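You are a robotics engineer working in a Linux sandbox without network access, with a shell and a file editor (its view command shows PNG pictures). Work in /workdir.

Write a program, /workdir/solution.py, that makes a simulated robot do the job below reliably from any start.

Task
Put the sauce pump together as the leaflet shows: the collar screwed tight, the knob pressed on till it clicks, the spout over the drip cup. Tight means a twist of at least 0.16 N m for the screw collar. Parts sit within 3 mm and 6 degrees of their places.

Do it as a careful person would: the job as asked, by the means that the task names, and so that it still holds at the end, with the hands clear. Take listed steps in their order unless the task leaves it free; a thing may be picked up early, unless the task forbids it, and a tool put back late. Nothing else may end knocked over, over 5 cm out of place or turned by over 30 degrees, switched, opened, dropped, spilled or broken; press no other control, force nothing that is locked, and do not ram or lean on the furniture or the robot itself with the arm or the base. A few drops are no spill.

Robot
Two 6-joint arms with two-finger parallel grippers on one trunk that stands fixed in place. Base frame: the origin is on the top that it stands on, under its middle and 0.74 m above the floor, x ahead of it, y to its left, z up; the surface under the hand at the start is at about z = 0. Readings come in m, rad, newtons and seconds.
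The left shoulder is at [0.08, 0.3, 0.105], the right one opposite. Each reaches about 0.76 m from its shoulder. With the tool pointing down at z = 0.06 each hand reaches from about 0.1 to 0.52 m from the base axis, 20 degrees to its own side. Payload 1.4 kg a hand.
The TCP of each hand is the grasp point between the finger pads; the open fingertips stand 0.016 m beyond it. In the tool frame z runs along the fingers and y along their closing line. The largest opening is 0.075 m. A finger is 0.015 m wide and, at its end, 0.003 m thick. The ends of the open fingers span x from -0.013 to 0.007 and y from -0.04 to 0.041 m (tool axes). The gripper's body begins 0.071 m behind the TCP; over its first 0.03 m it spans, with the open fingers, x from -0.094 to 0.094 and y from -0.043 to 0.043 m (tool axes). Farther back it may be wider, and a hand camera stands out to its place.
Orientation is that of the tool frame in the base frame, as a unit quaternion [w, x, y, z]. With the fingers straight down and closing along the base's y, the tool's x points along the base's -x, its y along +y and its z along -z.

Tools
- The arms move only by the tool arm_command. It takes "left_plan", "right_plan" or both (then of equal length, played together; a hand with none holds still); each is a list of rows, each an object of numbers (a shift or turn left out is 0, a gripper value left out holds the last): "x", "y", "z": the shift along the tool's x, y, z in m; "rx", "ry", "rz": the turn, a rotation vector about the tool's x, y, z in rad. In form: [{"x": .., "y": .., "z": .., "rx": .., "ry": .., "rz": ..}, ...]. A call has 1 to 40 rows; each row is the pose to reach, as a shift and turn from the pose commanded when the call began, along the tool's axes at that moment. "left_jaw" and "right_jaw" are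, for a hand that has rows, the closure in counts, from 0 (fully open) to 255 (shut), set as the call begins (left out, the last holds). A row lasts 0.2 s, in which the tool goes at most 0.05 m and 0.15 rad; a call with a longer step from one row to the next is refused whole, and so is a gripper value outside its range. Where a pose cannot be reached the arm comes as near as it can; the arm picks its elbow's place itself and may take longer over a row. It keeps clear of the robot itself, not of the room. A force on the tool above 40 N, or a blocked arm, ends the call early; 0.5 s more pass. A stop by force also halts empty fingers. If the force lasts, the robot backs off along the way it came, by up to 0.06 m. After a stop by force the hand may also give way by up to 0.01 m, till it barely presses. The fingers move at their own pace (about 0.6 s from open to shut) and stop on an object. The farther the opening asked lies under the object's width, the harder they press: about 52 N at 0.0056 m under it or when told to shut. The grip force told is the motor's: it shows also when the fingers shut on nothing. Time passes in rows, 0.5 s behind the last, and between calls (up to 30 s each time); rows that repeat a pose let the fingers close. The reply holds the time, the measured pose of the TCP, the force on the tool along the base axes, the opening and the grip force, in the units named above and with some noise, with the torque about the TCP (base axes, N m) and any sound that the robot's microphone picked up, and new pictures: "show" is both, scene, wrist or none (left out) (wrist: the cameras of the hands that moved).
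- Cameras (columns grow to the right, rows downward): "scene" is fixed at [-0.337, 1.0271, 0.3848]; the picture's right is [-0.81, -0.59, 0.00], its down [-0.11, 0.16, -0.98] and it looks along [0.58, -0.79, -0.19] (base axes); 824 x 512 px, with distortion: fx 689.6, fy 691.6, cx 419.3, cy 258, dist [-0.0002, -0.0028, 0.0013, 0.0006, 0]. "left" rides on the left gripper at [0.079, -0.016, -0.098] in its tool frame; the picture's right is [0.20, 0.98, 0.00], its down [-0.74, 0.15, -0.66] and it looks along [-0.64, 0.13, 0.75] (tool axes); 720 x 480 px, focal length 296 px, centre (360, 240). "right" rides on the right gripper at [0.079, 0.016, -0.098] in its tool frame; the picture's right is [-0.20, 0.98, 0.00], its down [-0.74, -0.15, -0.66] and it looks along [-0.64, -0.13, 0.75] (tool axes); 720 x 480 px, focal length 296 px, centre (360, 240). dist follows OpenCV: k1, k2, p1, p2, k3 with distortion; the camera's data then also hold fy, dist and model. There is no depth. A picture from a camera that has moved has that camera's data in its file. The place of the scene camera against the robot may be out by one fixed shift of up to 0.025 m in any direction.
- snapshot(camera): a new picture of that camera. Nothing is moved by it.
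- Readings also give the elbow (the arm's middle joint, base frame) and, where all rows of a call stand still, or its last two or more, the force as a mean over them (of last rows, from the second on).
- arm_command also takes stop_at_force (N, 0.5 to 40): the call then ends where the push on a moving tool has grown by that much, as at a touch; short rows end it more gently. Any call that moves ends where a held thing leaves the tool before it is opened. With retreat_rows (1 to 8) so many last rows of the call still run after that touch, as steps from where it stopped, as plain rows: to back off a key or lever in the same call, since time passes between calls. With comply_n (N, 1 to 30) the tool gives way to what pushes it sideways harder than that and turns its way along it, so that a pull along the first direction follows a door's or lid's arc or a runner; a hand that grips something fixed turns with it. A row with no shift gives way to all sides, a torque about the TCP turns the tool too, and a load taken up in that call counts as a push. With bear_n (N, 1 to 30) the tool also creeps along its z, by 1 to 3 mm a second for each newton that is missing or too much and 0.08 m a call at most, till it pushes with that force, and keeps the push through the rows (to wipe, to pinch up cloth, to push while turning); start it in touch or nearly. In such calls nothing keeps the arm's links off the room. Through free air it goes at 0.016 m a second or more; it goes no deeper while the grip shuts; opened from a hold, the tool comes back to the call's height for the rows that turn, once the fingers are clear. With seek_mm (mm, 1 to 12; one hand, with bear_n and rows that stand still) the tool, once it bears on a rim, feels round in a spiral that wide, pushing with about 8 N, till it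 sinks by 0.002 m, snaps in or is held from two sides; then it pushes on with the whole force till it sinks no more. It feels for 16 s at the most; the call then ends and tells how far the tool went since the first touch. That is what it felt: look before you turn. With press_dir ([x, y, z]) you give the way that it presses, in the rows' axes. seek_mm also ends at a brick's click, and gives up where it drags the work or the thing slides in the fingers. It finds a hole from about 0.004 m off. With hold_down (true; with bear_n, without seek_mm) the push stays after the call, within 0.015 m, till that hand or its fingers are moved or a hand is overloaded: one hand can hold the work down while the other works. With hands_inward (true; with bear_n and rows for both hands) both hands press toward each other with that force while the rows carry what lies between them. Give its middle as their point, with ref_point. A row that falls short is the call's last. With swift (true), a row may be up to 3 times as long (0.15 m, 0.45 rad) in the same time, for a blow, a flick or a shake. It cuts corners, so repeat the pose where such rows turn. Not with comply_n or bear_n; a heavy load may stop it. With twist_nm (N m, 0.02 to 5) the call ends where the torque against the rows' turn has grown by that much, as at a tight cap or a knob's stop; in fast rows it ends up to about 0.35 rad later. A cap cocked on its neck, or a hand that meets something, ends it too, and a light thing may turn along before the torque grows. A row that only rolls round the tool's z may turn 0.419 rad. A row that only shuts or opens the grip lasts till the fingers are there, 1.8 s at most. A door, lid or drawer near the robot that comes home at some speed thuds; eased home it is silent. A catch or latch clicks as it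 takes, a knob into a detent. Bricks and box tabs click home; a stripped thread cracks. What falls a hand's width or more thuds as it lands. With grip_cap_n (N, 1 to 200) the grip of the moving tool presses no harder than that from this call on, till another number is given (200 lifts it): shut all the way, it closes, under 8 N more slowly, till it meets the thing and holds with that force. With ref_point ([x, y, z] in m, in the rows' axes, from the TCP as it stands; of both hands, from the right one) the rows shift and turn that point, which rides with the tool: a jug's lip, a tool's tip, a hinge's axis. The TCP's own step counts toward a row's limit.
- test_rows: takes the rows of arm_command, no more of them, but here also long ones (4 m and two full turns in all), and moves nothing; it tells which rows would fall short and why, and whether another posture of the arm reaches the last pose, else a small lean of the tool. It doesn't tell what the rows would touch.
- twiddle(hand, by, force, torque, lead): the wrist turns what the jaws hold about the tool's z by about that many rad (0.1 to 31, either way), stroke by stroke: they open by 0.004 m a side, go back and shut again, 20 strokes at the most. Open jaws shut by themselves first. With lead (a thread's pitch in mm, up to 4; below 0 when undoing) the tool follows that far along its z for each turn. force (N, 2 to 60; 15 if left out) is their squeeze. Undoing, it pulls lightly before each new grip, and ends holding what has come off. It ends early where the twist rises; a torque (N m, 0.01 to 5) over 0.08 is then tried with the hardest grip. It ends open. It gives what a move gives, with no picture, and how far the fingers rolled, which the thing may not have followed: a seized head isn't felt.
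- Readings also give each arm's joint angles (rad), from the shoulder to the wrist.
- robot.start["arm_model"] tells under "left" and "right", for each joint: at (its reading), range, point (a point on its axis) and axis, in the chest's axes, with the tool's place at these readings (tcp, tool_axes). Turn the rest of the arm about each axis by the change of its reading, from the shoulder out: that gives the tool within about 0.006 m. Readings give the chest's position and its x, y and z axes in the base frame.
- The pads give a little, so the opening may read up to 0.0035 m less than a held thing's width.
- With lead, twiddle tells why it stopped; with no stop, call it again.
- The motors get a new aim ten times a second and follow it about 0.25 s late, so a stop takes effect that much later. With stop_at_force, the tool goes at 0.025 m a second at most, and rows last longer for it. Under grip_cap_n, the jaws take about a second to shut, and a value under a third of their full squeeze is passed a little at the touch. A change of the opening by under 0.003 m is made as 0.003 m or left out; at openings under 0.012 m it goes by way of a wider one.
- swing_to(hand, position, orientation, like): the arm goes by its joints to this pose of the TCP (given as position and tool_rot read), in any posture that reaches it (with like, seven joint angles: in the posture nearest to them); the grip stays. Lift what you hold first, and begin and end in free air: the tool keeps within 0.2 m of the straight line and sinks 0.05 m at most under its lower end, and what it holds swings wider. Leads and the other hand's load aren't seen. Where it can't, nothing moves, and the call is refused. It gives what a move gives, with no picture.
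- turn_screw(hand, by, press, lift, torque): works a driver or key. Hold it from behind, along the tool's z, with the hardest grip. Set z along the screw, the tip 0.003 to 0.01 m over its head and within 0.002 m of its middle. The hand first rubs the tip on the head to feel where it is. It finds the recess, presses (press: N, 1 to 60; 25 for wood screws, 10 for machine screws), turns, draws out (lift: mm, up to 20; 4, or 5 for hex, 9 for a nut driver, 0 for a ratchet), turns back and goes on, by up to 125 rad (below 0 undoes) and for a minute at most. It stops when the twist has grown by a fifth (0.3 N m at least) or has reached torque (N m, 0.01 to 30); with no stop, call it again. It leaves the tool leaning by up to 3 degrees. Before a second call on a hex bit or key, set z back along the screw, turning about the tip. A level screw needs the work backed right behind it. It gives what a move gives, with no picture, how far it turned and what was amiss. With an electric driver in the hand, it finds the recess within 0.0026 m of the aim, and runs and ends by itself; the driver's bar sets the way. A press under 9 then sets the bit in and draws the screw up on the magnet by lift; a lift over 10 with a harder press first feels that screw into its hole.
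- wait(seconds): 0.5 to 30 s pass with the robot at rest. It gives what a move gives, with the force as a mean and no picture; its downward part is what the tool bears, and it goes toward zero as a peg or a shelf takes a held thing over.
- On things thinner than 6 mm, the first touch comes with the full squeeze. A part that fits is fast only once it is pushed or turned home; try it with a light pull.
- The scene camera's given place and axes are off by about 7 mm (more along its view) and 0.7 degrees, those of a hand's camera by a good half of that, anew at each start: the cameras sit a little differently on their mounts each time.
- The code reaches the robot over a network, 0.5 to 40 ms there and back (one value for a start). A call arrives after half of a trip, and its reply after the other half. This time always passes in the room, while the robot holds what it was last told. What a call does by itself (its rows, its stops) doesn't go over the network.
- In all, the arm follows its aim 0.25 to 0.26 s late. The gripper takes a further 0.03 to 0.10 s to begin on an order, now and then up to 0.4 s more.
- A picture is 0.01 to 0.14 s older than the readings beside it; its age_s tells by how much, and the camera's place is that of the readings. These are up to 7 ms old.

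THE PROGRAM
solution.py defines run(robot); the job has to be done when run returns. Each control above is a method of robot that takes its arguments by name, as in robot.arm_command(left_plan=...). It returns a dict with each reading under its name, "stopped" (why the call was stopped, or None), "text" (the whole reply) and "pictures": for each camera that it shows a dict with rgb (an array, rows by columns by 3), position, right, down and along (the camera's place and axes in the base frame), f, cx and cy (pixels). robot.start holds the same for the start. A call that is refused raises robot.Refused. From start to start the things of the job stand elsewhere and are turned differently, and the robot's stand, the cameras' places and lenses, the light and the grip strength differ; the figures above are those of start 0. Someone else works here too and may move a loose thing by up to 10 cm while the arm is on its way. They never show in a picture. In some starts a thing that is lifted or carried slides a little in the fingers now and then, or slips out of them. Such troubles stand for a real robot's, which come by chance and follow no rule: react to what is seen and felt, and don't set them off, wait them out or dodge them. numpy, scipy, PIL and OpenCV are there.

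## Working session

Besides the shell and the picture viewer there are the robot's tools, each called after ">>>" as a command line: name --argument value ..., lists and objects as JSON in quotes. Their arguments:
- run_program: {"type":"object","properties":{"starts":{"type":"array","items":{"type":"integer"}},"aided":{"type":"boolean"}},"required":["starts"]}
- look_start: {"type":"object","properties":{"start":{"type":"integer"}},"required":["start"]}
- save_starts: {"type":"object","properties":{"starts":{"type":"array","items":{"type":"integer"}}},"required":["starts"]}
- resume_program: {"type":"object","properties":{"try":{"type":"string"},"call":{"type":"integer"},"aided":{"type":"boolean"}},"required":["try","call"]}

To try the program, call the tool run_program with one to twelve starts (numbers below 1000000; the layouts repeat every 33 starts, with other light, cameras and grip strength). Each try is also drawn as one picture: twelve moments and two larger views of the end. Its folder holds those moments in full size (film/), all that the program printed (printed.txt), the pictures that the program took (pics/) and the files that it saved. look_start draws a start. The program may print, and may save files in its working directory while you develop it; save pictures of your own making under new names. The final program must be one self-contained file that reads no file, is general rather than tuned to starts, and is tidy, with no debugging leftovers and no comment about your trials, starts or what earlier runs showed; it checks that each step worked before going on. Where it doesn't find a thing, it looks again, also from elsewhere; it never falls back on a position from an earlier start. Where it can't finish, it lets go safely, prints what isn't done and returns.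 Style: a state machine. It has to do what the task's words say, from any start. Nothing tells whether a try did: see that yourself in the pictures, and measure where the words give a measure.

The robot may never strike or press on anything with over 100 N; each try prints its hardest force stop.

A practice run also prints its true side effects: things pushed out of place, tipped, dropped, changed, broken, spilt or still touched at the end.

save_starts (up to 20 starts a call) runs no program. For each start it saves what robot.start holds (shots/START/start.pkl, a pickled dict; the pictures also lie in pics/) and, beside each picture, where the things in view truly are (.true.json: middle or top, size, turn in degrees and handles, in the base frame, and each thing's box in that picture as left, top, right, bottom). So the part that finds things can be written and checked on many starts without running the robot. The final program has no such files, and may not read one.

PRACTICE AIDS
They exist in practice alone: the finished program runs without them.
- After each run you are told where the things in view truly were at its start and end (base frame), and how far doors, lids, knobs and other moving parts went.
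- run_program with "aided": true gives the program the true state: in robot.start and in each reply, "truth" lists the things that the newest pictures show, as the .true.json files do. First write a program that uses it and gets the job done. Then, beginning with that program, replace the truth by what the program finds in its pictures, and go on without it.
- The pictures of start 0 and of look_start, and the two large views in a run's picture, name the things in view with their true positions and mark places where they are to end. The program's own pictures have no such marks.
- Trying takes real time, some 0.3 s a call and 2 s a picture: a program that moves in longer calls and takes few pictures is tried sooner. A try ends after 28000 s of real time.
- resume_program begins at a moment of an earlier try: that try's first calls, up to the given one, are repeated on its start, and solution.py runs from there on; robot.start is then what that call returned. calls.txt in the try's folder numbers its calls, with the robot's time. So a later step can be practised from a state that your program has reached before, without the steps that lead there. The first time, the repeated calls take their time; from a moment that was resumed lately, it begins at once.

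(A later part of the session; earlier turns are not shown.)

```bash
cd /workdir; ls; ls dev dev/src; wc -l dev/src/*.py
```

```text
dev
pics
runs
shots
solution.py
start0
dev:
__pycache__
ba0.py
base0.py
cal10.pkl
cal2.py
cal_008_start0.pkl
cal_008_start10.pkl
cal_008_start3.pkl
cams10.pkl
dims.py
expl.py
fba.pkl
fba.py
fing.py
hand0.py
hand1.py
hooks.py
kin0.py
kin1.py
lag.py
lag2.py
lag3.py
loc.pkl
loc.py
mba.py
mba1.pkl
mba2.pkl
mba2.py
mba3.pkl
mba3.py
mba4.pkl
mba4.py
mk.py
old_sol.py
pics.py
rep.py
rough.pkl
rough.py
show.py
sol.py
src
surv.py
t1.py
t2.py
th10.pkl

dev/src:
a_geometry.py
b_shape.py
c_models.py
d_picture.py
e_belief.py
g_driver.py
  170 dev/src/a_geometry.py
  119 dev/src/b_shape.py
  198 dev/src/c_models.py
  114 dev/src/d_picture.py
  311 dev/src/e_belief.py
   83 dev/src/g_driver.py
  995 total
```

```bash
cd /workdir/dev; cat src/a_geometry.py src/b_shape.py
```

```text
import functools
import itertools

import cv2
import numpy as np
from scipy.spatial import ConvexHull
from scipy.spatial.transform import Rotation

# ---------------------------------------------------------------------------
# Geometry. Poses are 4x4 matrices; a twist is (shift, turn about the origin).
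# ---------------------------------------------------------------------------

MM = 0.001
DEG = np.pi / 180
EX, EY, EZ = np.eye(3)


def unit(v):
    return v / (np.linalg.norm(v, axis=-1, keepdims=True) + 1e-12)


def skew(v):
    return np.array([[0, -v[2], v[1]], [v[2], 0, -v[0]], [-v[1], v[0], 0]])


def turn(vector):
    """The rotation matrix of a rotation vector."""
    return cv2.Rodrigues(np.asarray(vector, float))[0]


def turn_vector(matrix):
    return Rotation.from_matrix(matrix).as_rotvec()


def about(axis, angle):
    """Rotation matrices about one axis by an angle or an array of angles."""
    k = skew(axis)
    angle = np.asarray(angle, float)[..., None, None]
    return np.eye(3) + np.sin(angle) * k + (1 - np.cos(angle)) * (k @ k)


def pose(place=(0, 0, 0), rotation=np.eye(3)):
    place = np.asarray(place, float)
    matrix = np.zeros(np.broadcast_shapes(place.shape[:-1], rotation.shape[:-2]) + (4, 4))
    matrix[..., :3, :3], matrix[..., :3, 3], matrix[..., 3, 3] = rotation, place, 1
    return matrix


def inverse(matrix):
    back = np.swapaxes(matrix[..., :3, :3], -1, -2)
    return pose(-(back @ matrix[..., :3, 3:])[..., 0], back)


def moved(matrix, points):
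    """Points (n, 3) carried by one pose or by a stack of poses."""
    return points @ np.swapaxes(matrix[..., :3, :3], -1, -2) + matrix[..., None, :3, 3]


def shifted(matrix, shift):
    return pose(shift) @ matrix


def upright(x, y, z=0.0, yaw=0.0):
    return pose((x, y, z), about(EZ, yaw))


def yaw_of(matrix):
    return np.arctan2(matrix[1, 0], matrix[0, 0])


def wrapped(angle, period=2 * np.pi):
    return (angle + period / 2) % period - period / 2


def nudged(matrix, step):
    """A pose after a small step (shift, turn) along its own axes."""
    return matrix @ pose(step[:3], turn(step[3:]))


def step_between(a, b):
    relative = inverse(a) @ b
    return np.r_[relative[:3, 3], turn_vector(relative[:3, :3])]


def adjoint(matrix):
    """Maps a step along a pose's own axes to a twist in the outer frame."""
    rotation = matrix[:3, :3]
    return np.block([[rotation, skew(matrix[:3, 3]) @ rotation], [np.zeros((3, 3)), rotation]])


def between(a, b, count):
    """Poses on the straight way from a to b, without a."""
    part = np.arange(1, count + 1)[:, None] / count
    turns = Rotation.from_rotvec(part * step_between(a, b)[3:]).as_matrix()
    return pose(a[:3, 3] + part * (b[:3, 3] - a[:3, 3]), a[:3, :3] @ turns)


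# ---------------------------------------------------------------------------
# Kinematics of the two arms, which mirror each other.
# ---------------------------------------------------------------------------

SIDES = {"left": 1, "right": -1}
JOINT_LOW = np.array([-2.583, -1.536, 0.035, -1.536, 0.035, -2.059])
JOINT_HIGH = np.array([3.019, 2.059, 3.054, 1.536, 3.107, 2.059])
JOINT_SQUARE = np.array([0, 0, np.pi / 2, 0, np.pi / 2, 0])
TOOL_DOWN = np.diag([-1.0, 1.0, -1.0])


def tool_rotation(heading, tilt):
    """The tool pointing down, leant by tilt toward heading, with level fingers."""
    return about(EZ, heading) @ about(EY, -np.asarray(tilt)) @ TOOL_DOWN


class Chain:
    """One arm, described in the posture with the upper arm up and the rest level."""

    def __init__(self, side):
        self.sign = s = SIDES[side]
        self.root = np.array([0.06, 0.3 * s, 0.105])
        self.points = self.root + np.array([[0, 0, 0], [0.02, 0, 0], [0.02, 0, 0.264], [0.265, 0, 0.324],
                                            [0.339, 0, 0.324], [0.339, 0, 0.324]])
        self.axes = np.array([-s * EZ, EY, EY, EY, s * EZ, -s * EX])
        self.tool = pose(self.root + [0.5053, 0, 0.28], about(EY, np.pi / 2))

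    def links(self, q):
        """How each link has moved from the square posture, for joint angles (..., 6)."""
        links, total = [], np.eye(4)
        for i, (point, axis) in enumerate(zip(self.points, self.axes)):
            rotation = about(axis, q[..., i] - JOINT_SQUARE[i])
            total = total @ pose(point - rotation @ point, rotation)
            links.append(total)
        return links

    def forward(self, q):
        return self.links(q)[-1] @ self.tool

    def twists(self, q):
        """The twist that each joint gives the tool, as columns."""
        columns = []
        for link, point, axis in zip(self.links(q), self.points, self.axes):
            way = link[:3, :3] @ axis
            columns.append(np.r_[skew(link[:3, :3] @ point + link[:3, 3]) @ way, way])
        return np.array(columns).T

    def joints(self, tool):
        """Joint angles for tool poses (..., 4, 4); not-a-number beyond the arm's length."""
        rotation = tool[..., :3, :3]
        wrist = tool[..., :3, 3] - 0.044 * rotation[..., 0] - 0.1663 * rotation[..., 2] - self.root
        swing = np.arctan2(wrist[..., 1], wrist[..., 0])
        local = about(EZ, -swing) @ rotation
        yaw = np.arcsin(np.clip(local[..., 1, 2], -1, 1))
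        pitch = wrapped(np.arctan2(-local[..., 2, 2], local[..., 0, 2]) - np.pi / 2) + np.pi / 2
        rest = about(EZ, -yaw) @ about(EY, -pitch) @ local
        roll = np.arctan2(rest[..., 2, 1], rest[..., 1, 1])
        out = np.hypot(wrist[..., 0], wrist[..., 1]) - 0.02 - 0.074 * np.cos(pitch)
        up = wrist[..., 2] + 0.074 * np.sin(pitch)
        upper, fore = 0.264, np.hypot(0.245, 0.06)
        cosine = (out ** 2 + up ** 2 - upper ** 2 - fore ** 2) / (2 * upper * fore)
        bend = np.arccos(np.where(np.abs(cosine) <= 1, cosine, np.nan))
        shoulder = np.arctan2(out, up) - np.arctan2(fore * np.sin(bend), upper + fore * np.cos(bend))
        elbow = bend + np.arctan2(0.06, 0.245)
        return np.stack([-self.sign * swing, shoulder, elbow, pitch - shoulder - elbow + np.pi / 2,
                         np.pi / 2 + self.sign * yaw, -self.sign * roll], -1)


def joint_room(q):
    """How far the joint that is nearest to its end is from it; below zero if out of reach."""
    return np.nan_to_num(np.minimum(q - JOINT_LOW, JOINT_HIGH - q).min(-1), nan=-1.0)




# ---------------------------------------------------------------------------
# Shapes: convex solids (for hiding and for clearance) and edges (for fitting).
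# ---------------------------------------------------------------------------

class Shape:
    """A rigid body. It is drawn in millimetres and answers in metres."""

    def __init__(self):
        self._solids, self._edges, self.hulls = [], [], []
        self.airy = False

    def solid(self, corners, sign=1):
        """The convex hull of some corners; with sign -1 it is a hole in the other solids."""
        corners = np.asarray(corners, float) * MM
        planes = ConvexHull(corners).equations
        planes = planes[np.unique(planes.round(6) + 0.0, axis=0, return_index=True)[1]]
        self._solids.append((planes, sign))
        self.hulls.append(corners)

    def edge(self, points, tangents, radius=0.0, slack=0.6):
        """Edge points. With a radius they are the axis of a rod, whose two outlines are the edges."""
        for signed in ((radius, -radius) if radius else (0.0,)):
            extra = np.tile([signed * MM, slack * MM, len(self._edges)], (len(points), 1))
            self._edges.append(np.c_[np.asarray(points) * MM, unit(np.asarray(tangents, float)), extra])

    def line(self, a, b, radius=0.0, trim=1.0, slack=0.6):
        a, b = np.array(a, float), np.array(b, float)
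        length = np.linalg.norm(b - a)
        count = int(length / 1.5 + 0.37)
        if count:
            part = (trim + (np.arange(count) + 0.5) / count * (length - 2 * trim)) / length
            self.edge(a + part[:, None] * (b - a), np.tile(b - a, (count, 1)), radius, slack)

    def circle(self, radius, z, x=0.0, y=0.0, slack=0.6):
        angle = np.linspace(0, 2 * np.pi, int(radius * 4.2 + 0.37), endpoint=False)
        cos, sin = np.cos(angle), np.sin(angle)
        self.edge(np.c_[x + radius * cos, y + radius * sin, z + 0 * cos], np.c_[-sin, cos, 0 * cos], slack=slack)

    def rectangle(self, width, length, z, y=0.0, trim=1.0, slack=0.6):
        corners = [(i * width / 2, y + j * length / 2, z) for i, j in ((-1, -1), (1, -1), (1, 1), (-1, 1))]
        for a, b in zip(corners, corners[1:] + corners[:1]):
            self.line(a, b, trim=trim, slack=slack)

    def box(self, width, length, low, high, y=0.0, sign=1, corner=0.0, edges="low high side"):
        """An upright box, its four upright edges rounded by corner."""
        signs = list(itertools.product((-1, 1), repeat=2))
        outline = [(i * (width / 2 - a), y + j * (length / 2 - b))
                   for i, j in signs for a, b in ((corner, 0), (0, corner))]
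        self.solid([(*point, z) for point in outline for z in (low, high)], sign)
        for name, z in (("low", low), ("high", high)):
            if name in edges:
                self.rectangle(width, length, z, y, trim=corner + 1)
        if "side" in edges:
            for i, j in signs:
                x0, y0 = i * (width / 2 - corner), y + j * (length / 2 - corner)
                self.line((x0, y0, low), (x0, y0, high), radius=corner)

    def cylinder(self, radius, low, high, x=0.0, y=0.0, sign=1, edges="low high side"):
        """An upright cylinder or, with sign -1, a bore."""
        angle = np.arange(16) * np.pi / 8
        reach = radius if sign > 0 else radius / np.cos(np.pi / 16)
        self.solid([(x + reach * np.cos(a), y + reach * np.sin(a), z) for a in angle for z in (low, high)], sign)
        for name, z in (("low", low), ("high", high)):
            if name in edges:
                self.circle(radius, z, x, y)
        if "side" in edges and sign > 0:
            self.line((x, y, low), (x, y, high), radius=radius, trim=0.5)

    def pipe(self, path, radius):
        """A round pipe along a path in the plane x = 0."""
        path = np.array(path, float)
        angle = np.arange(8) * np.pi / 4
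        for a, b in zip(path, path[1:]):
            ring = 0.95 * radius * (np.outer(np.cos(angle), EX) + np.outer(np.sin(angle), np.cross(unit(b - a), EX)))
            self.solid(np.r_[a + ring, b + ring])
            self.line(a, b, radius=radius, trim=0.0, slack=1.5)

    def done(self):
        self.planes = np.concatenate([planes for planes, _ in self._solids])
        self.firsts = np.cumsum([0] + [len(planes) for planes, _ in self._solids[:-1]])
        self.signs = np.array([sign for _, sign in self._solids])
        table = np.concatenate(self._edges) if self._edges else np.zeros((0, 9))
        self.points, self.tangents = table[:, :3], table[:, 3:6]
        self.radii, self.slacks, self.runs = table[:, 6], table[:, 7], table[:, 8]
        corners = np.concatenate(self.hulls)
        self.low, self.high = corners.min(0), corners.max(0)
        self.middle = (self.low + self.high) / 2
        self.reach = np.linalg.norm(corners - self.middle, axis=1).max()
        return self

    def outline(self, eye):
        """The edge points as seen from eye, in the shape's frame."""
        sight, radii = eye - self.points, self.radii[:, None]
        sight -= (sight * self.tangents).sum(1, keepdims=True) * self.tangents
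        distance = np.linalg.norm(sight, axis=1, keepdims=True) + 1e-9
        lean = np.clip(np.abs(radii) / distance, 0, 1)
        aside = np.cross(self.tangents, sight / distance) * np.sqrt(1 - lean ** 2)
        return self.points + radii * aside + np.abs(radii) * lean * sight / distance

    def material(self, points, eye):
        """How much material lies between each point and the eye."""
        way = eye - points
        if self.airy:
            return np.zeros(len(points))
        rate = way @ self.planes[:, :3].T
        rate[rate == 0] = 1e-12
        cross = -(points @ self.planes[:, :3].T + self.planes[:, 3]) / rate
        enter = np.maximum.reduceat(np.where(rate < 0, cross, 0), self.firsts, axis=1).clip(0, 1)
        leave = np.minimum.reduceat(np.where(rate > 0, cross, 1), self.firsts, axis=1).clip(0, 1)
        return np.maximum(leave - enter, 0) @ self.signs * np.linalg.norm(way, axis=1)

    def distance(self, points):
        """A lower bound of each point's distance from the shape, its holes taken as filled."""
        each = np.maximum.reduceat(points @ self.planes[:, :3].T + self.planes[:, 3], self.firsts, axis=1)
        return each[:, self.signs > 0].min(1)
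```

```bash
cd /workdir/dev; cat src/c_models.py src/d_picture.py
```

```text
# ---------------------------------------------------------------------------
# The things of the job. Each stands on z = 0; +y is the pump's back.
# ---------------------------------------------------------------------------

def base_shape():
    shape = Shape()
    shape.box(110, 210, 0, 12)
    for length, y, top, bevel in ((122, 30, 37, 3.5), (52, -66.7, 18.2, 3)):
        shape.box(68, length + 8, 12, top, y)
        shape.box(62, length + 2, 12, top, y, sign=-1, edges="")
        shape.rectangle(64, length + 4, top, y)
        shape.rectangle(60, length, top - bevel, y, slack=2.5)
    shape.rectangle(60, 122, 12, 30)
    return shape.done()


def tub_shape(width, length, height, wall):
    shape = Shape()
    shape.box(width, length, 0, height, corner=4)
    shape.box(width - 2 * wall, length - 2 * wall, 3, height, sign=-1, corner=1.5, edges="high")
    return shape.done()


def lid_shape():
    shape = Shape()
    shape.box(58, 120, 8, 14)
    shape.box(50, 112, 0, 8, edges="low side")
    shape.box(34.8, 34.8, 0, 14, 22, sign=-1, edges="low high")
    shape.box(17.7, 17.7, 0, 14, -34, sign=-1, edges="low high")
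    return shape.done()


def barrel_shape():
    shape = Shape()
    shape.cylinder(15.5, 0, 76, edges="low side")
    shape.box(33, 33, 76, 86, edges="low side")
    shape.cylinder(24, 86, 92)
    shape.cylinder(15.5, 92, 104)
    shape.cylinder(12.4, 8, 104, sign=-1, edges="high")
    return shape.done()


def ball_shape():
    shape, k = Shape(), np.arange(20)
    z = (k + 0.5) / 20
    ways = np.c_[np.sqrt(1 - z * z) * np.cos(2.4 * k), np.sqrt(1 - z * z) * np.sin(2.4 * k), z]
    shape.solid(np.r_[ways, -ways] * 7.6 + 8 * EZ)
    shape.edge(np.tile(8 * EZ, (20, 1)), ways, 7.7)
    return shape.done()


def spring_shape():
    shape, part = Shape(), np.linspace(0, 1, 300)
    shape.airy = True
    shape.cylinder(12, 0, 62, edges="")
    for angle, z in ((15 * np.pi * part, 1.3 + 59 * part), (2 * np.pi * part[:-1:7], 2), (2 * np.pi * part[:-1:7], 60)):
        wire = np.c_[10.3 * np.cos(angle), 10.3 * np.sin(angle), z + 0 * angle]
        shape.edge(wire, np.gradient(wire, axis=0), 1.0)
    return shape.done()


def plunger_shape():
    shape = Shape()
    shape.cylinder(11.8, 0, 13.4)
    shape.cylinder(4.95, 13.4, 82, edges="low side")
    shape.cylinder(3.4, 82, 85, edges="high")
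    return shape.done()


def bush_shape(radius, height, bore):
    shape = Shape()
    shape.cylinder(radius, 0, height)
    shape.cylinder(bore, 0, height, sign=-1, edges="high")
    return shape.done()


def knob_shape():
    shape = Shape()
    shape.cylinder(11.9, 0, 14.6, edges="low side")
    shape.cylinder(19.6, 14.6, 24.4)
    shape.cylinder(9, 24.4, 27.5, edges="")
    return shape.done()


def spout_shape():
    shape, bend = Shape(), np.linspace(0, np.pi / 2, 4)
    shape.cylinder(6, 0, 76, edges="low side")
    shape.box(16, 16, 76, 86, edges="low side")
    shape.box(26, 26, 86, 91.6)
    over = [(0, 13 * np.cos(a) - 13, 119.3 + 13 * np.sin(a)) for a in bend]
    down = [(0, -51.5 - 13 * np.sin(a), 119.3 + 13 * np.cos(a)) for a in bend]
    shape.pipe([(0, 0, 91.6)] + over + down + [(0, -64.5, 111.5)], 6)
    shape.circle(6, 111.5, y=-64.5)
    return shape.done()


def holder_shape():
    shape = Shape()
    shape.box(200, 70, 0, 6.5)
    shape.cylinder(10.6, 6.5, 58, 75.4, 10.2)
    shape.cylinder(6.6, 6.5, 25.4)
    shape.cylinder(6.6, 6.5, 14.6, -70)
    return shape.done()


def leaflet_shape():
    def on_board(across, up):
        return across, -97 + up / 2, up * np.sqrt(0.75)

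    shape = Shape()
    board = [on_board(across, up) for across in (-210, 210) for up in (0, 306)]
    shape.solid(board + [(-210, 97, 0), (210, 97, 0)])
    for up in (2, 100, 190, 280, 306):
        shape.line(on_board(-210, up), on_board(210, up), slack=5)
    for across in (-210, -121, 40, 210):
        shape.line(on_board(across, 10), on_board(across, 280), slack=5)
    return shape.done()


def trunk_shape():
    """The trunk and the plates under the two arms."""
    shape = Shape()
    shape.cylinder(55, 0, 130, edges="")
    shape.pipe([(0, 0, 100), (-130, 0, 520)], 30)
    for y in (-300, 300):
        shape.solid(list(itertools.product((25, 95), (y - 101, y + 101), (0, 6))))
    return shape.done()


def finger_shape(sign):
    """One finger, with its pad in the plane y = 0 of the tool frame."""
    shape = Shape()
    waist = [(9, 0, -40), (-57, 0, -40), (9, 17, -40), (-57, 20, -40)]
    tip = [(x, y, 13.5) for x in (-6, 7) for y in (0, 3)]
    root = [(x, y, z) for x in (-94, 9) for y in (0, 25) for z in (-53, -63)]
    for corners in (tip + waist, waist + root):
        shape.solid(np.array(corners) * [1, sign, 1])
    return shape.done()


def palm_shape():
    """The rail behind the fingers, and the outlines that the wide open fingers show to the camera."""
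    shape = Shape()
    shape.solid(list(itertools.product((-96, 11), (-62, 62), (-61, -90))))
    for sign in (-1, 1):
        for path in ([(-5.7, 0, 12.6), (-10, 0, 7.9), (-16.6, 0, 0.3), (-43.8, 0, -40.2)],
                     [(7.1, 2.8, 11.1), (8, 6.6, -14.2), (9.1, 20.1, -49)]):
            path = (np.array(path) + 37.5 * EY) * [1, sign, 1]
            for a, b in zip(path, path[1:]):
                shape.line(a, b, trim=1.5, slack=500)
    return shape.done()


FINGERS = {sign: finger_shape(sign) for sign in (-1, 1)}
STANDING = np.eye(4)


def lying(length, radius, other_radius=None):
    """How a round part of some length rests on its side."""
    slope = np.arctan2((other_radius or radius) - radius, length)
    rotation = about(EX, slope - np.pi / 2)
    return pose(np.array([0, -length / 2, radius * np.cos(slope)]) * MM, rotation)


class Kind:
    """What is known of a thing beforehand.

    colour: its colour class. core: points of it that show this colour from all sides (mm).
    period: the turn about z after which it is the same again, 0 for a round thing.
    rests: its poses at rest on a flat top. decks: its own flat tops (width, length, y, z).
    """

    def __init__(self, shape, colour, core, period, rests=(STANDING,), decks=()):
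        self.shape, self.colour, self.core = shape, colour, np.array(core, float) * MM
        self.period, self.rests, self.decks = period * DEG, rests, np.array(decks, float) * MM


KINDS = {
    "holder": Kind(holder_shape(), "teal", [(x, y, 6) for x in (-85, -35, 35, 90) for y in (-22, 22)], 360,
                   decks=[(200, 70, 0, 8)]),
    "lid": Kind(lid_shape(), "black", [(x, y, 12) for x in (-22, 22) for y in (-48, 0, 48)], 360,
                decks=[(58, 120, 0, 14)]),
    "knob": Kind(knob_shape(), "red", [(12, 0, 22), (-12, 0, 22), (0, 12, 22), (0, -12, 22)], 0),
    "ring": Kind(bush_shape(12.85, 13.2, 5.4), "yellow", [(8, 0, 9), (-8, 0, 9), (0, 8, 9), (0, -8, 9)], 0),
    "ball": Kind(ball_shape(), "red", [(0, 0, 8)], 0),
    "cup": Kind(tub_shape(57.5, 49.2, 19.7, 2), "black", [(x, y, 10) for x in (-19, 19) for y in (-15, 15)], 180),
    "collar": Kind(bush_shape(21, 17.5, 6.3), "black", [(12, 0, 12), (-12, 0, 12), (0, 12, 12), (0, -12, 12)], 0),
    "leaflet": Kind(leaflet_shape(), "pale", [(x, -72, 43) for x in (-120, 0, 120)], 360),
    "base": Kind(base_shape(), "pale", [(0, y, 12) for y in (-70, 0, 70)], 360, decks=[(110, 210, 0, 12)]),
    "jar": Kind(tub_shape(57.8, 120, 100, 2.45), "pale", [(0, y, 50) for y in (-40, 0, 40)], 180),
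    "spout": Kind(spout_shape(), "pale", [(0, 0, 88), (0, -32, 132)], 360),
    "barrel": Kind(barrel_shape(), "pale", [(0, 0, 20), (0, 0, 60)], 90),
    "plunger": Kind(plunger_shape(), "pale", [(0, 0, 7)], 0),
    "spring": Kind(spring_shape(), "pale", [(0, 0, 15), (0, 0, 45)], 0, rests=(STANDING, lying(62, 12))),
}
SOCKET = np.array([75.4, 10.2, 8]) * MM


# ---------------------------------------------------------------------------
# Pictures and the edges in them.
# ---------------------------------------------------------------------------

OPPONENTS = np.array([[0.3, 0.5, 0.2], [1.2, 0.6, -1.8], [1.2, -1.2, 0.0]], np.float32)
BINS = 8


def sample(image, places):
    """The image at places (n, m, 2), interpolated."""
    return cv2.remap(image, places.astype(np.float32), None, cv2.INTER_LINEAR, borderMode=cv2.BORDER_REPLICATE)


def direction_bin(x, y):
    return np.rint(np.arctan2(y, x) * (BINS / np.pi)).astype(np.int32) % BINS


class Picture:
    """One picture of a hand's camera, with the readings of its moment."""

    def __init__(self, data, arm):
        self.rgb = np.ascontiguousarray(data["rgb"][..., :3])
        self.focal = float(data["f"])
        self.centre = np.array([data["cx"], data["cy"]], float) - 0.5
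        self.size = np.array(self.rgb.shape[1::-1])
        self.arm, self.opening = arm, arm.opening
        self.reading = arm.chain.joints(camera_pose(data) @ inverse(arm.mount))

    def project(self, local):
        return local[..., :2] / np.maximum(local[..., 2:], 1e-3) * self.focal + self.centre

    def inside(self, pixels, border=3):
        return ((pixels >= border) & (pixels <= self.size - 1 - border)).all(-1)

    def camera(self):
        return self.arm.camera_at(self.reading + self.arm.offsets)

    def hand(self):
        """Where the camera sees its own hand."""
        mask, back = np.zeros(self.rgb.shape[:2], np.uint8), inverse(self.arm.true_mount())
        for shape, place in self.arm.pieces(self.opening):
            for hull in shape.hulls:
                pixels = np.rint(self.project(moved(back @ place, hull))).astype(np.int32)
                cv2.fillConvexPoly(mask, cv2.convexHull(pixels), 1)
        return cv2.dilate(mask, np.ones((7, 7), np.uint8)) + cv2.erode(mask, np.ones((7, 7), np.uint8))

    @functools.lru_cache(maxsize=2)
    def gradients(self):
        """The gradients of brightness and colour, in units of the picture's own grain."""
        level = float(np.median(self.rgb[::4, ::4][:45]))
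        tones = cv2.transform(np.log(self.rgb.astype(np.float32) + max(0.6 * level, 20)), OPPONENTS)
        fine = np.dstack([cv2.GaussianBlur(tones[..., c], (0, 0), blur) for c, blur in enumerate((0.6, 1.0, 1.0))])
        fine -= cv2.GaussianBlur(tones, (0, 0), 3.5)
        gx, gy = cv2.Scharr(fine, -1, 1, 0, scale=1 / 32), cv2.Scharr(fine, -1, 0, 1, scale=1 / 32)
        grain = np.percentile(np.abs(gx[:180:2, ::3]).reshape(-1, 3), 35, axis=0) * 2.2
        grain = np.maximum(np.maximum(grain, 0.7 * grain[0]), 0.0012).astype(np.float32)
        return gx / grain, gy / grain

    def peaks(self, pixels, normals, reach):
        """The edges that cross each normal within reach: offsets and beliefs, both (n, m)."""
        offsets = np.arange(-reach - 1, reach + 1.01, 0.5)
        along = normals[:, None, ::-1] * [1, -1]
        places = pixels[:, None] + offsets[:, None] * normals[:, None]
        gx, gy = (sum(sample(g, places + k * along) for k in (-1.3, 0, 1.3)) / 3 for g in self.gradients())
        nx, ny = normals.astype(np.float32).T[..., None, None]
        across = np.linalg.norm(gx * nx + gy * ny, axis=2)
        askew = np.linalg.norm(gx * ny - gy * nx, axis=2)
        across = cv2.GaussianBlur(across, (3, 1), 0)
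        before, here, after = across[:, :-2], across[:, 1:-1], across[:, 2:]
        strongest = cv2.dilate(across, np.ones((1, 11), np.uint8))[:, 1:-1] + 1e-6
        belief = here ** 4 / (here ** 4 + 3.0 ** 4) * np.minimum(1.6 * here / strongest, 1) ** 2
        belief *= (here > before) & (here >= after) & (askew[:, 1:-1] < 0.55 * here + 0.8)
        refined = 0.25 * (before - after) / np.minimum(before - 2 * here + after, -1e-6)
        best = np.argsort(-belief, axis=1)[:, :max(4, int(reach * 0.7))]
        return (np.take_along_axis(offsets[1:-1] + refined.clip(-0.5, 0.5), best, 1),
                np.take_along_axis(belief, best, 1))

    def chamfer(self):
        """For each direction of the normal, every pixel's distance to such an edge, in quarter pixels."""
        gx, gy = self.gradients()
        cos = cv2.GaussianBlur((gx ** 2 - gy ** 2).sum(2), (0, 0), 0.8)
        sin = cv2.GaussianBlur(2 * (gx * gy).sum(2), (0, 0), 0.8)
        size, angle = np.sqrt(np.hypot(cos, sin)) * 50, np.arctan2(sin, cos) / 2
        dx, dy = (np.clip(size * f(angle), -3e4, 3e4).astype(np.int16) for f in (np.cos, np.sin))
        edges = cv2.Canny(dx, dy, 110, 190, L2gradient=True) * (self.hand == 0)
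        _, labels, stats, _ = cv2.connectedComponentsWithStats(edges)
        rows, columns = np.nonzero((edges > 0) & (stats[labels, cv2.CC_STAT_AREA] >= 6))
        maps = []
        for k in range(BINS):
            near = np.abs(wrapped(angle[rows, columns] - k * np.pi / BINS, np.pi)) < 0.85 * np.pi / BINS
            blank = np.ones(edges.shape, np.uint8)
            blank[rows[near], columns[near]] = 0
            maps.append(cv2.convertScaleAbs(cv2.distanceTransform(blank, cv2.DIST_L2, 3), alpha=4))
        return np.array(maps)

    def features(self):
        """Distinct spots outside the hand: their rays in the camera's frame and their descriptors."""
        grey = cv2.cvtColor(self.rgb, cv2.COLOR_RGB2GRAY)
        grey = cv2.convertScaleAbs(grey, alpha=130 / max(np.median(grey[:150]), 1))
        free = (cv2.dilate(self.hand, np.ones((17, 17), np.uint8)) == 0).astype(np.uint8)
        spots, looks = cv2.SIFT_create(900, contrastThreshold=0.015).detectAndCompute(grey, free)
        if not spots:
            return np.zeros((0, 3)), np.zeros((0, 128), np.float32)
        flat = (np.array([spot.pt for spot in spots]) - 0.25 - self.centre) / self.focal
        return unit(np.c_[flat, np.ones(len(flat))]), np.sqrt(looks / looks.sum(1, keepdims=True))


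def camera_pose(data):
    axes = np.array([data["right"], data["down"], data["along"]], float).T
    return pose(data["position"], turn(turn_vector(axes)))
```

```bash
cd /workdir/dev; cat src/e_belief.py
```

```text
# ---------------------------------------------------------------------------
# Belief: one Kalman filter over the errors of both arms and the poses of all things.
# ---------------------------------------------------------------------------

OFFSETS, PLAY, MOUNT, FOOT = (slice(k, k + 6) for k in (0, 6, 12, 18))
STATES = 24 * len(SIDES) + 6 * len(KINDS)
PLAY_SPREAD = np.array([2.2, 1.6, 2.2, 2.2, 2.0, 2.0]) * 1e-3
ERROR_SPREAD = np.r_[np.array([1, 1, 1, 2.5, 2, 2.5]) * DEG, PLAY_SPREAD, np.array([2, 2, 3.5]) * MM,
                     [0.4 * DEG] * 3, [15 * MM] * 3, [0.8 * DEG] * 2, 0.01 * DEG]
DRIFT_PER_RADIAN = np.array([0.6, 0.8, 0.8, 1.6, 1.6, 1.2]) * 1e-3
PALM = palm_shape()


def spread(shift, turn_degrees):
    """The covariance of a step, from its spreads in millimetres and degrees."""
    return np.diag(np.r_[np.broadcast_to(shift, 3) * MM, np.broadcast_to(turn_degrees, 3) * DEG] ** 2)


def tool_reading(reply, side):
    w, x, y, z = reply[f"{side}_tool_rot"]
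    return pose(reply[f"{side}_position"], Rotation.from_quat([x, y, z, w]).as_matrix())


class Arm:
    """An arm's readings, and the errors that part them from where it truly is."""

    def __init__(self, side, first, start):
        self.side, self.chain, self.states = side, Chain(side), np.arange(first, first + 24)
        self.error = np.zeros(24)
        self.offsets = self.error[OFFSETS]
        self.mount = inverse(tool_reading(start, side)) @ camera_pose(start["pictures"][side])
        self.read(start)
        self.aim, self.aim_known = self.reading, False

    def read(self, reply):
        self.reading = self.chain.joints(tool_reading(reply, self.side))
        self.opening = reply[f"{self.side}_opening"]

    def foot(self):
        return nudged(pose(self.chain.root), self.error[FOOT]) @ pose(-self.chain.root)

    def true_mount(self):
        return nudged(self.mount, self.error[MOUNT])

    def tool_at(self, q):
        return self.foot() @ self.chain.forward(q)

    def camera_at(self, q):
        return self.tool_at(q) @ self.true_mount()

    def joints_for(self, tool):
        return self.chain.joints(inverse(self.foot()) @ tool)

    def joints(self):
        return self.reading + self.offsets + self.error[PLAY]

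    def world(self):
        return self.tool_at(self.joints())

    def twist(self, q=None, camera=False):
        """How the states move the tool or the camera."""
        q = self.joints() if q is None else q
        matrix = np.zeros((6, STATES))
        matrix[:, self.states[OFFSETS]] = matrix[:, self.states[PLAY]] = adjoint(self.foot()) @ self.chain.twists(q)
        matrix[:, self.states[FOOT]] = adjoint(self.foot() @ pose(self.chain.root))
        if camera:
            matrix[:, self.states[MOUNT]] = adjoint(self.camera_at(q))
        return matrix

    @staticmethod
    def pieces(opening):
        """The hand's shapes and their poses in the tool frame."""
        return [(PALM, np.eye(4))] + [(shape, pose(sign * opening / 2 * EY)) for sign, shape in FINGERS.items()]


class Body:
    """A thing and its pose on what carries it: the table (None), another thing or a hand."""

    def __init__(self, name, shape, states=(), kind=None):
        self.name, self.shape, self.states, self.kind = name, shape, np.array(states, int), kind
        self.carrier = self.pose = None

    def world(self):
        return self.pose if self.carrier is None else self.carrier.world() @ self.pose

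    def twist(self):
        matrix = np.zeros((6, STATES)) if self.carrier is None else self.carrier.twist()
        matrix[:, self.states] = adjoint(self.world())[:, :len(self.states)]
        return matrix

    def known(self):
        return self.pose is not None and (not isinstance(self.carrier, Body) or self.carrier.known())

    def rests_on(self, other):
        return self.carrier is other or (isinstance(self.carrier, Body) and self.carrier.rests_on(other))


class Edges:
    """The visible edge points of a shape in a picture, and how a step of the shape moves them."""

    def __init__(self, picture, camera, shape, place, screens, spacing=2.5):
        relative = inverse(camera) @ place
        points = shape.outline(inverse(relative)[:3, 3])
        local = moved(relative, points)
        pixels = picture.project(local)
        keep = np.flatnonzero((local[:, 2] > 0.04) & picture.inside(pixels, 5))
        cells = (pixels[keep] / spacing).astype(int) @ [1, 1000] + 1000000 * shape.runs[keep].astype(int)
        keep = keep[np.unique(cells, return_index=True)[1]]
        if shape is not PALM:
            keep = keep[picture.hand[pixels[keep, 1].astype(int), pixels[keep, 0].astype(int)] != 1]
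        material = np.zeros(len(keep))
        for other, where in [(shape, place)] + screens:
            back = inverse(where)
            targets, eye = moved(back @ place, points[keep]), (back @ camera)[:3, 3]
            ways = unit(targets - eye)
            near = np.linalg.norm(np.cross(other.middle - eye, ways), axis=1) < other.reach
            if near.any():
                material[near] += other.material(targets[near], eye)
        keep = keep[material < shape.slacks[keep]]
        local, tangents = local[keep], shape.tangents[keep] @ relative[:3, :3].T
        flat = local[:, :2] / local[:, 2:]
        self.pixels, self.count = pixels[keep], len(keep)
        self.normals = unit((tangents[:, :2] - flat * tangents[:, 2:])[:, ::-1] * [1, -1])
        pull = np.c_[self.normals, -(self.normals * flat).sum(1)] * picture.focal / local[:, 2:] @ relative[:3, :3]
        self.jacobian = np.c_[pull, np.cross(points[keep], pull)]

    def weights(self):
        """Edges that lie too near to another to be told apart count little."""
        apart = self.pixels[:, None] - self.pixels
        across = np.abs((apart * self.normals[:, None]).sum(2))
        beside = (across > 0.5) & (across < 2.5) & ((apart ** 2).sum(2) < 10)
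        return np.where((beside & (np.abs(self.normals @ self.normals.T) > 0.9)).any(1), 0.15, 1.0)


class Fit:
    """A shape fitted to one picture, within a given doubt of where it was thought to be."""

    def __init__(self, picture, camera, shape, place, screens, doubt):
        self.step, self.count, self.quality = np.zeros(6), 0, 0.0
        self.information, self.pull = np.zeros((6, 6)), np.zeros(6)
        root = np.linalg.cholesky(doubt + spread(0.01, 0.01))
        for attempt in range(3):
            start = self.step
            edges = Edges(picture, camera, shape, nudged(place, start), screens)
            if edges.count < 8:
                self.count = 0
                return
            vague = np.percentile(np.linalg.norm(edges.jacobian @ root, axis=1), 80) if attempt == 0 else 0.0
            offsets, beliefs = picture.peaks(edges.pixels, edges.normals, int(np.clip(3 * vague + 3, 6, 26)))
            offsets = offsets + (edges.jacobian @ start)[:, None]
            if vague > 0.9:
                self.step = self.search(edges.jacobian, offsets, beliefs, root, vague)
            self.settle(edges, offsets, beliefs, root)
            if np.abs(edges.jacobian @ (self.step - start)).mean() < 1.2:
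                break

    @staticmethod
    def search(jacobian, offsets, beliefs, root, vague):
        """The step that lays most points on edges, by sampling ever more narrowly."""
        some = slice(None, None, len(jacobian) // 110 + 1)
        moves, offsets, beliefs = (np.float32(a[some]) for a in (jacobian @ root, offsets, beliefs))
        random, mean, width = np.random.default_rng(0), np.zeros(6), 1.2 * np.eye(6)
        for tolerance in np.geomspace(np.clip(vague, 2.5, 5), 1.8, 3 if vague < 2.5 else 6):
            tries = np.float32(mean + random.normal(size=(260, 6)) @ width.T)
            misses = (offsets - (tries @ moves.T)[..., None]) / np.float32(tolerance)
            scores = (beliefs * np.maximum(1 - misses ** 2, 0)).max(2).sum(1) - 0.8 * (tries ** 2).sum(1)
            best = tries[np.argsort(-scores)[:16]]
            mean, width = best[:8].mean(0), np.linalg.cholesky(1.3 * np.cov(best.T) + 1e-3 * np.eye(6))
        return root @ mean

    def settle(self, edges, offsets, beliefs, root):
        jacobian, weights, prior = edges.jacobian, edges.weights(), np.linalg.inv(root @ root.T)
        for width in (1.3, 1.3, 1.0, 1.0, 0.8, 0.8, 0.7):
            misses = offsets - (jacobian @ self.step)[:, None]
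            shares = beliefs * np.exp(-0.5 * (misses / width) ** 2)
            total = shares.sum(1) + 1e-9
            weighted = jacobian.T * (weights * total / (total + 0.15))
            self.information, self.pull = weighted @ jacobian, weighted @ ((shares * offsets).sum(1) / total)
            self.step = np.linalg.solve(self.information + prior, self.pull)
        hits = [(beliefs * np.exp(-0.5 * ((misses + aside) / 0.9) ** 2)).max(1) @ weights / weights.sum()
                for aside in (0, -4.5, -2.8, 2.8, 4.5)]
        self.count, self.quality = weights.sum(), hits[0] - np.mean(hits[1:])


class Belief:
    def __init__(self, start):
        self.arms = {side: Arm(side, 24 * k, start) for k, side in enumerate(SIDES)}
        self.bodies = {name: Body(name, kind.shape, 48 + 6 * k + np.arange(6), kind)
                       for k, (name, kind) in enumerate(KINDS.items())}
        self.covariance = np.diag(np.r_[ERROR_SPREAD, ERROR_SPREAD, np.zeros(STATES - 48)] ** 2)
        for arm in self.arms.values():
            at_tool = adjoint(inverse(arm.world())) @ arm.twist()
            self.fuse(at_tool, np.diag([(4 * MM) ** -2] * 3 + [0] * 3), np.zeros(6), np.zeros((6, 6)))

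    def known(self):
        return [body for body in self.bodies.values() if body.known()]

    def held(self, arm):
        return next((body for body in self.known() if body.carrier is arm), None)

    def reset(self, states, covariance):
        self.covariance[states], self.covariance[:, states] = 0, 0
        self.covariance[np.ix_(states, states)] = covariance

    def put(self, body, carrier, place, doubt):
        """Say anew where a thing is on its carrier."""
        body.carrier, body.pose = carrier, place
        self.reset(body.states, doubt)

    def loosen(self, body, doubt):
        self.covariance[np.ix_(body.states, body.states)] += doubt

    def stirred(self, arm, travel=0.0):
        """An arm has moved: its joints lie anew in their play, and it bends a little differently."""
        arm.error[PLAY] = 0
        self.reset(arm.states[PLAY], np.diag(PLAY_SPREAD ** 2))
        self.covariance[arm.states[OFFSETS], arm.states[OFFSETS]] += DRIFT_PER_RADIAN ** 2 * travel

    def shift(self, step):
        for arm in self.arms.values():
            arm.error += step[arm.states]
        for body in self.known():
            body.pose = nudged(body.pose, step[body.states])

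    def fuse(self, matrix, information, pull, noise):
        """Take in what was measured of matrix @ states, given in information form."""
        reach = self.covariance @ matrix.T
        gain = reach @ np.linalg.inv(np.eye(6) + information @ (matrix @ reach + noise))
        self.shift(gain @ pull)
        self.covariance -= gain @ information @ reach.T
        self.covariance = (self.covariance + self.covariance.T) / 2

    def doubt(self, body, other_twist):
        """The covariance of a thing's pose against something else, along the thing's own axes."""
        matrix = adjoint(inverse(body.world())) @ (body.twist() - other_twist)
        return matrix, matrix @ self.covariance @ matrix.T

    def screens(self, picture, tool, without):
        """All that may hide a thing in this picture."""
        return ([(body.shape, body.world()) for body in self.known() if body is not without]
                + [(shape, tool @ place) for shape, place in picture.arm.pieces(picture.opening)])

    def fit(self, picture, body, extra=0.0):
        """Fit one thing to a picture of the arm's present posture, and learn from it if it is there."""
        arm = picture.arm
        camera, place = arm.camera_at(arm.joints()), body.world()
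        matrix, doubt = self.doubt(body, arm.twist(camera=True))
        sight = body.shape.middle - (inverse(place) @ camera)[:3, 3]
        noise = spread(0.1, 0.12)
        noise[:3, :3] += 0.004 ** 2 * np.outer(sight, sight)
        fit = Fit(picture, camera, body.shape, place, self.screens(picture, arm.world(), body), doubt + noise + extra)
        fit.good = fit.count >= 12 and fit.quality > good_quality(body.name)
        if fit.good:
            if np.any(extra):
                self.loosen(body, extra)
            self.fuse(matrix, fit.information, fit.pull, noise)
        return fit

    def observe(self, picture, bodies):
        """Fit several things to a picture, those with the plainest edges first."""
        picture.arm.reading = picture.reading
        return {body.name: self.fit(picture, body) for body in self.known() if body in bodies}

    def observe_fingers(self, picture):
        """The wide open fingers show how the camera sits on the hand."""
        fingers = Body("fingers", PALM)
        fingers.carrier, fingers.pose = picture.arm, np.eye(4)
        return self.fit(picture, fingers)

    def calibrate(self, pictures):
        """Find the arms' errors from the spots that pairs of pictures have in common."""
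        features, pairs = [picture.features() for picture in pictures], []
        for i, j in itertools.combinations(range(len(pictures)), 2):
            (rays_i, looks_i), (rays_j, looks_j) = features[i], features[j]
            if min(len(rays_i), len(rays_j)) < 8 or pictures[i].camera()[:3, 2] @ pictures[j].camera()[:3, 2] < 0.4:
                continue
            alike = looks_i @ looks_j.T
            partners, rows = alike.argmax(1), np.arange(len(alike))
            second, first = np.partition(alike, -2, axis=1)[:, -2:].T
            sure = (alike.argmax(0)[partners] == rows) & (first > 0.9) & (1 - first < 0.6 * (1 - second))
            if sure.sum() >= 8:
                pairs.append((i, j, rays_i[sure], rays_j[partners[sure]]))
        prior, total = np.linalg.inv(self.covariance[:48, :48]), np.zeros(48)
        for width in (25, 25, 12, 12, 6, 6, 3, 3, 1.5, 1.5, 1, 1):
            cameras = [picture.camera() for picture in pictures]
            twists = [p.arm.twist(p.reading + p.arm.offsets, camera=True)[:, :48] for p in pictures]
            information, pull = prior.copy(), -prior @ total
            for i, j, rays_i, rays_j in pairs:
                a, b = rays_i @ cameras[i][:3, :3].T, rays_j @ cameras[j][:3, :3].T
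                line = cameras[j][:3, 3] - cameras[i][:3, 3]
                normal, both = np.cross(line, a), np.cross(a, b)
                scale = pictures[i].focal / np.sqrt((normal ** 2 + np.cross(line, b) ** 2).sum(1) + 1e-5)
                misses = (normal * b).sum(1) * scale
                jacobian = np.c_[both, np.cross(cameras[j][:3, 3], both) + np.cross(b, normal)] * scale[:, None]
                weighted = jacobian.T / (1 + (misses / width) ** 2) ** 2 / width ** 2
                plays = np.c_[twists[i][:, pictures[i].arm.states[PLAY]], twists[j][:, pictures[j].arm.states[PLAY]]]
                damping = np.linalg.inv(np.eye(6) + weighted @ jacobian @ (plays * 6e-5 @ plays.T))
                matrix = twists[j] - twists[i]
                matrix[:, [*range(6, 12), *range(30, 36)]] = 0
                information += matrix.T @ damping @ weighted @ jacobian @ matrix
                pull -= matrix.T @ damping @ weighted @ misses
            step = np.linalg.solve(information, pull)
            total += step
            self.shift(np.r_[step, np.zeros(STATES - 48)])
        self.covariance[:48, :48] = np.linalg.inv(prior + (information - prior) / 3)


def good_quality(name):
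    return {"spring": 0.1, "base": 0.2, "spout": 0.2, "plunger": 0.22, "barrel": 0.22}.get(name, 0.25)
```

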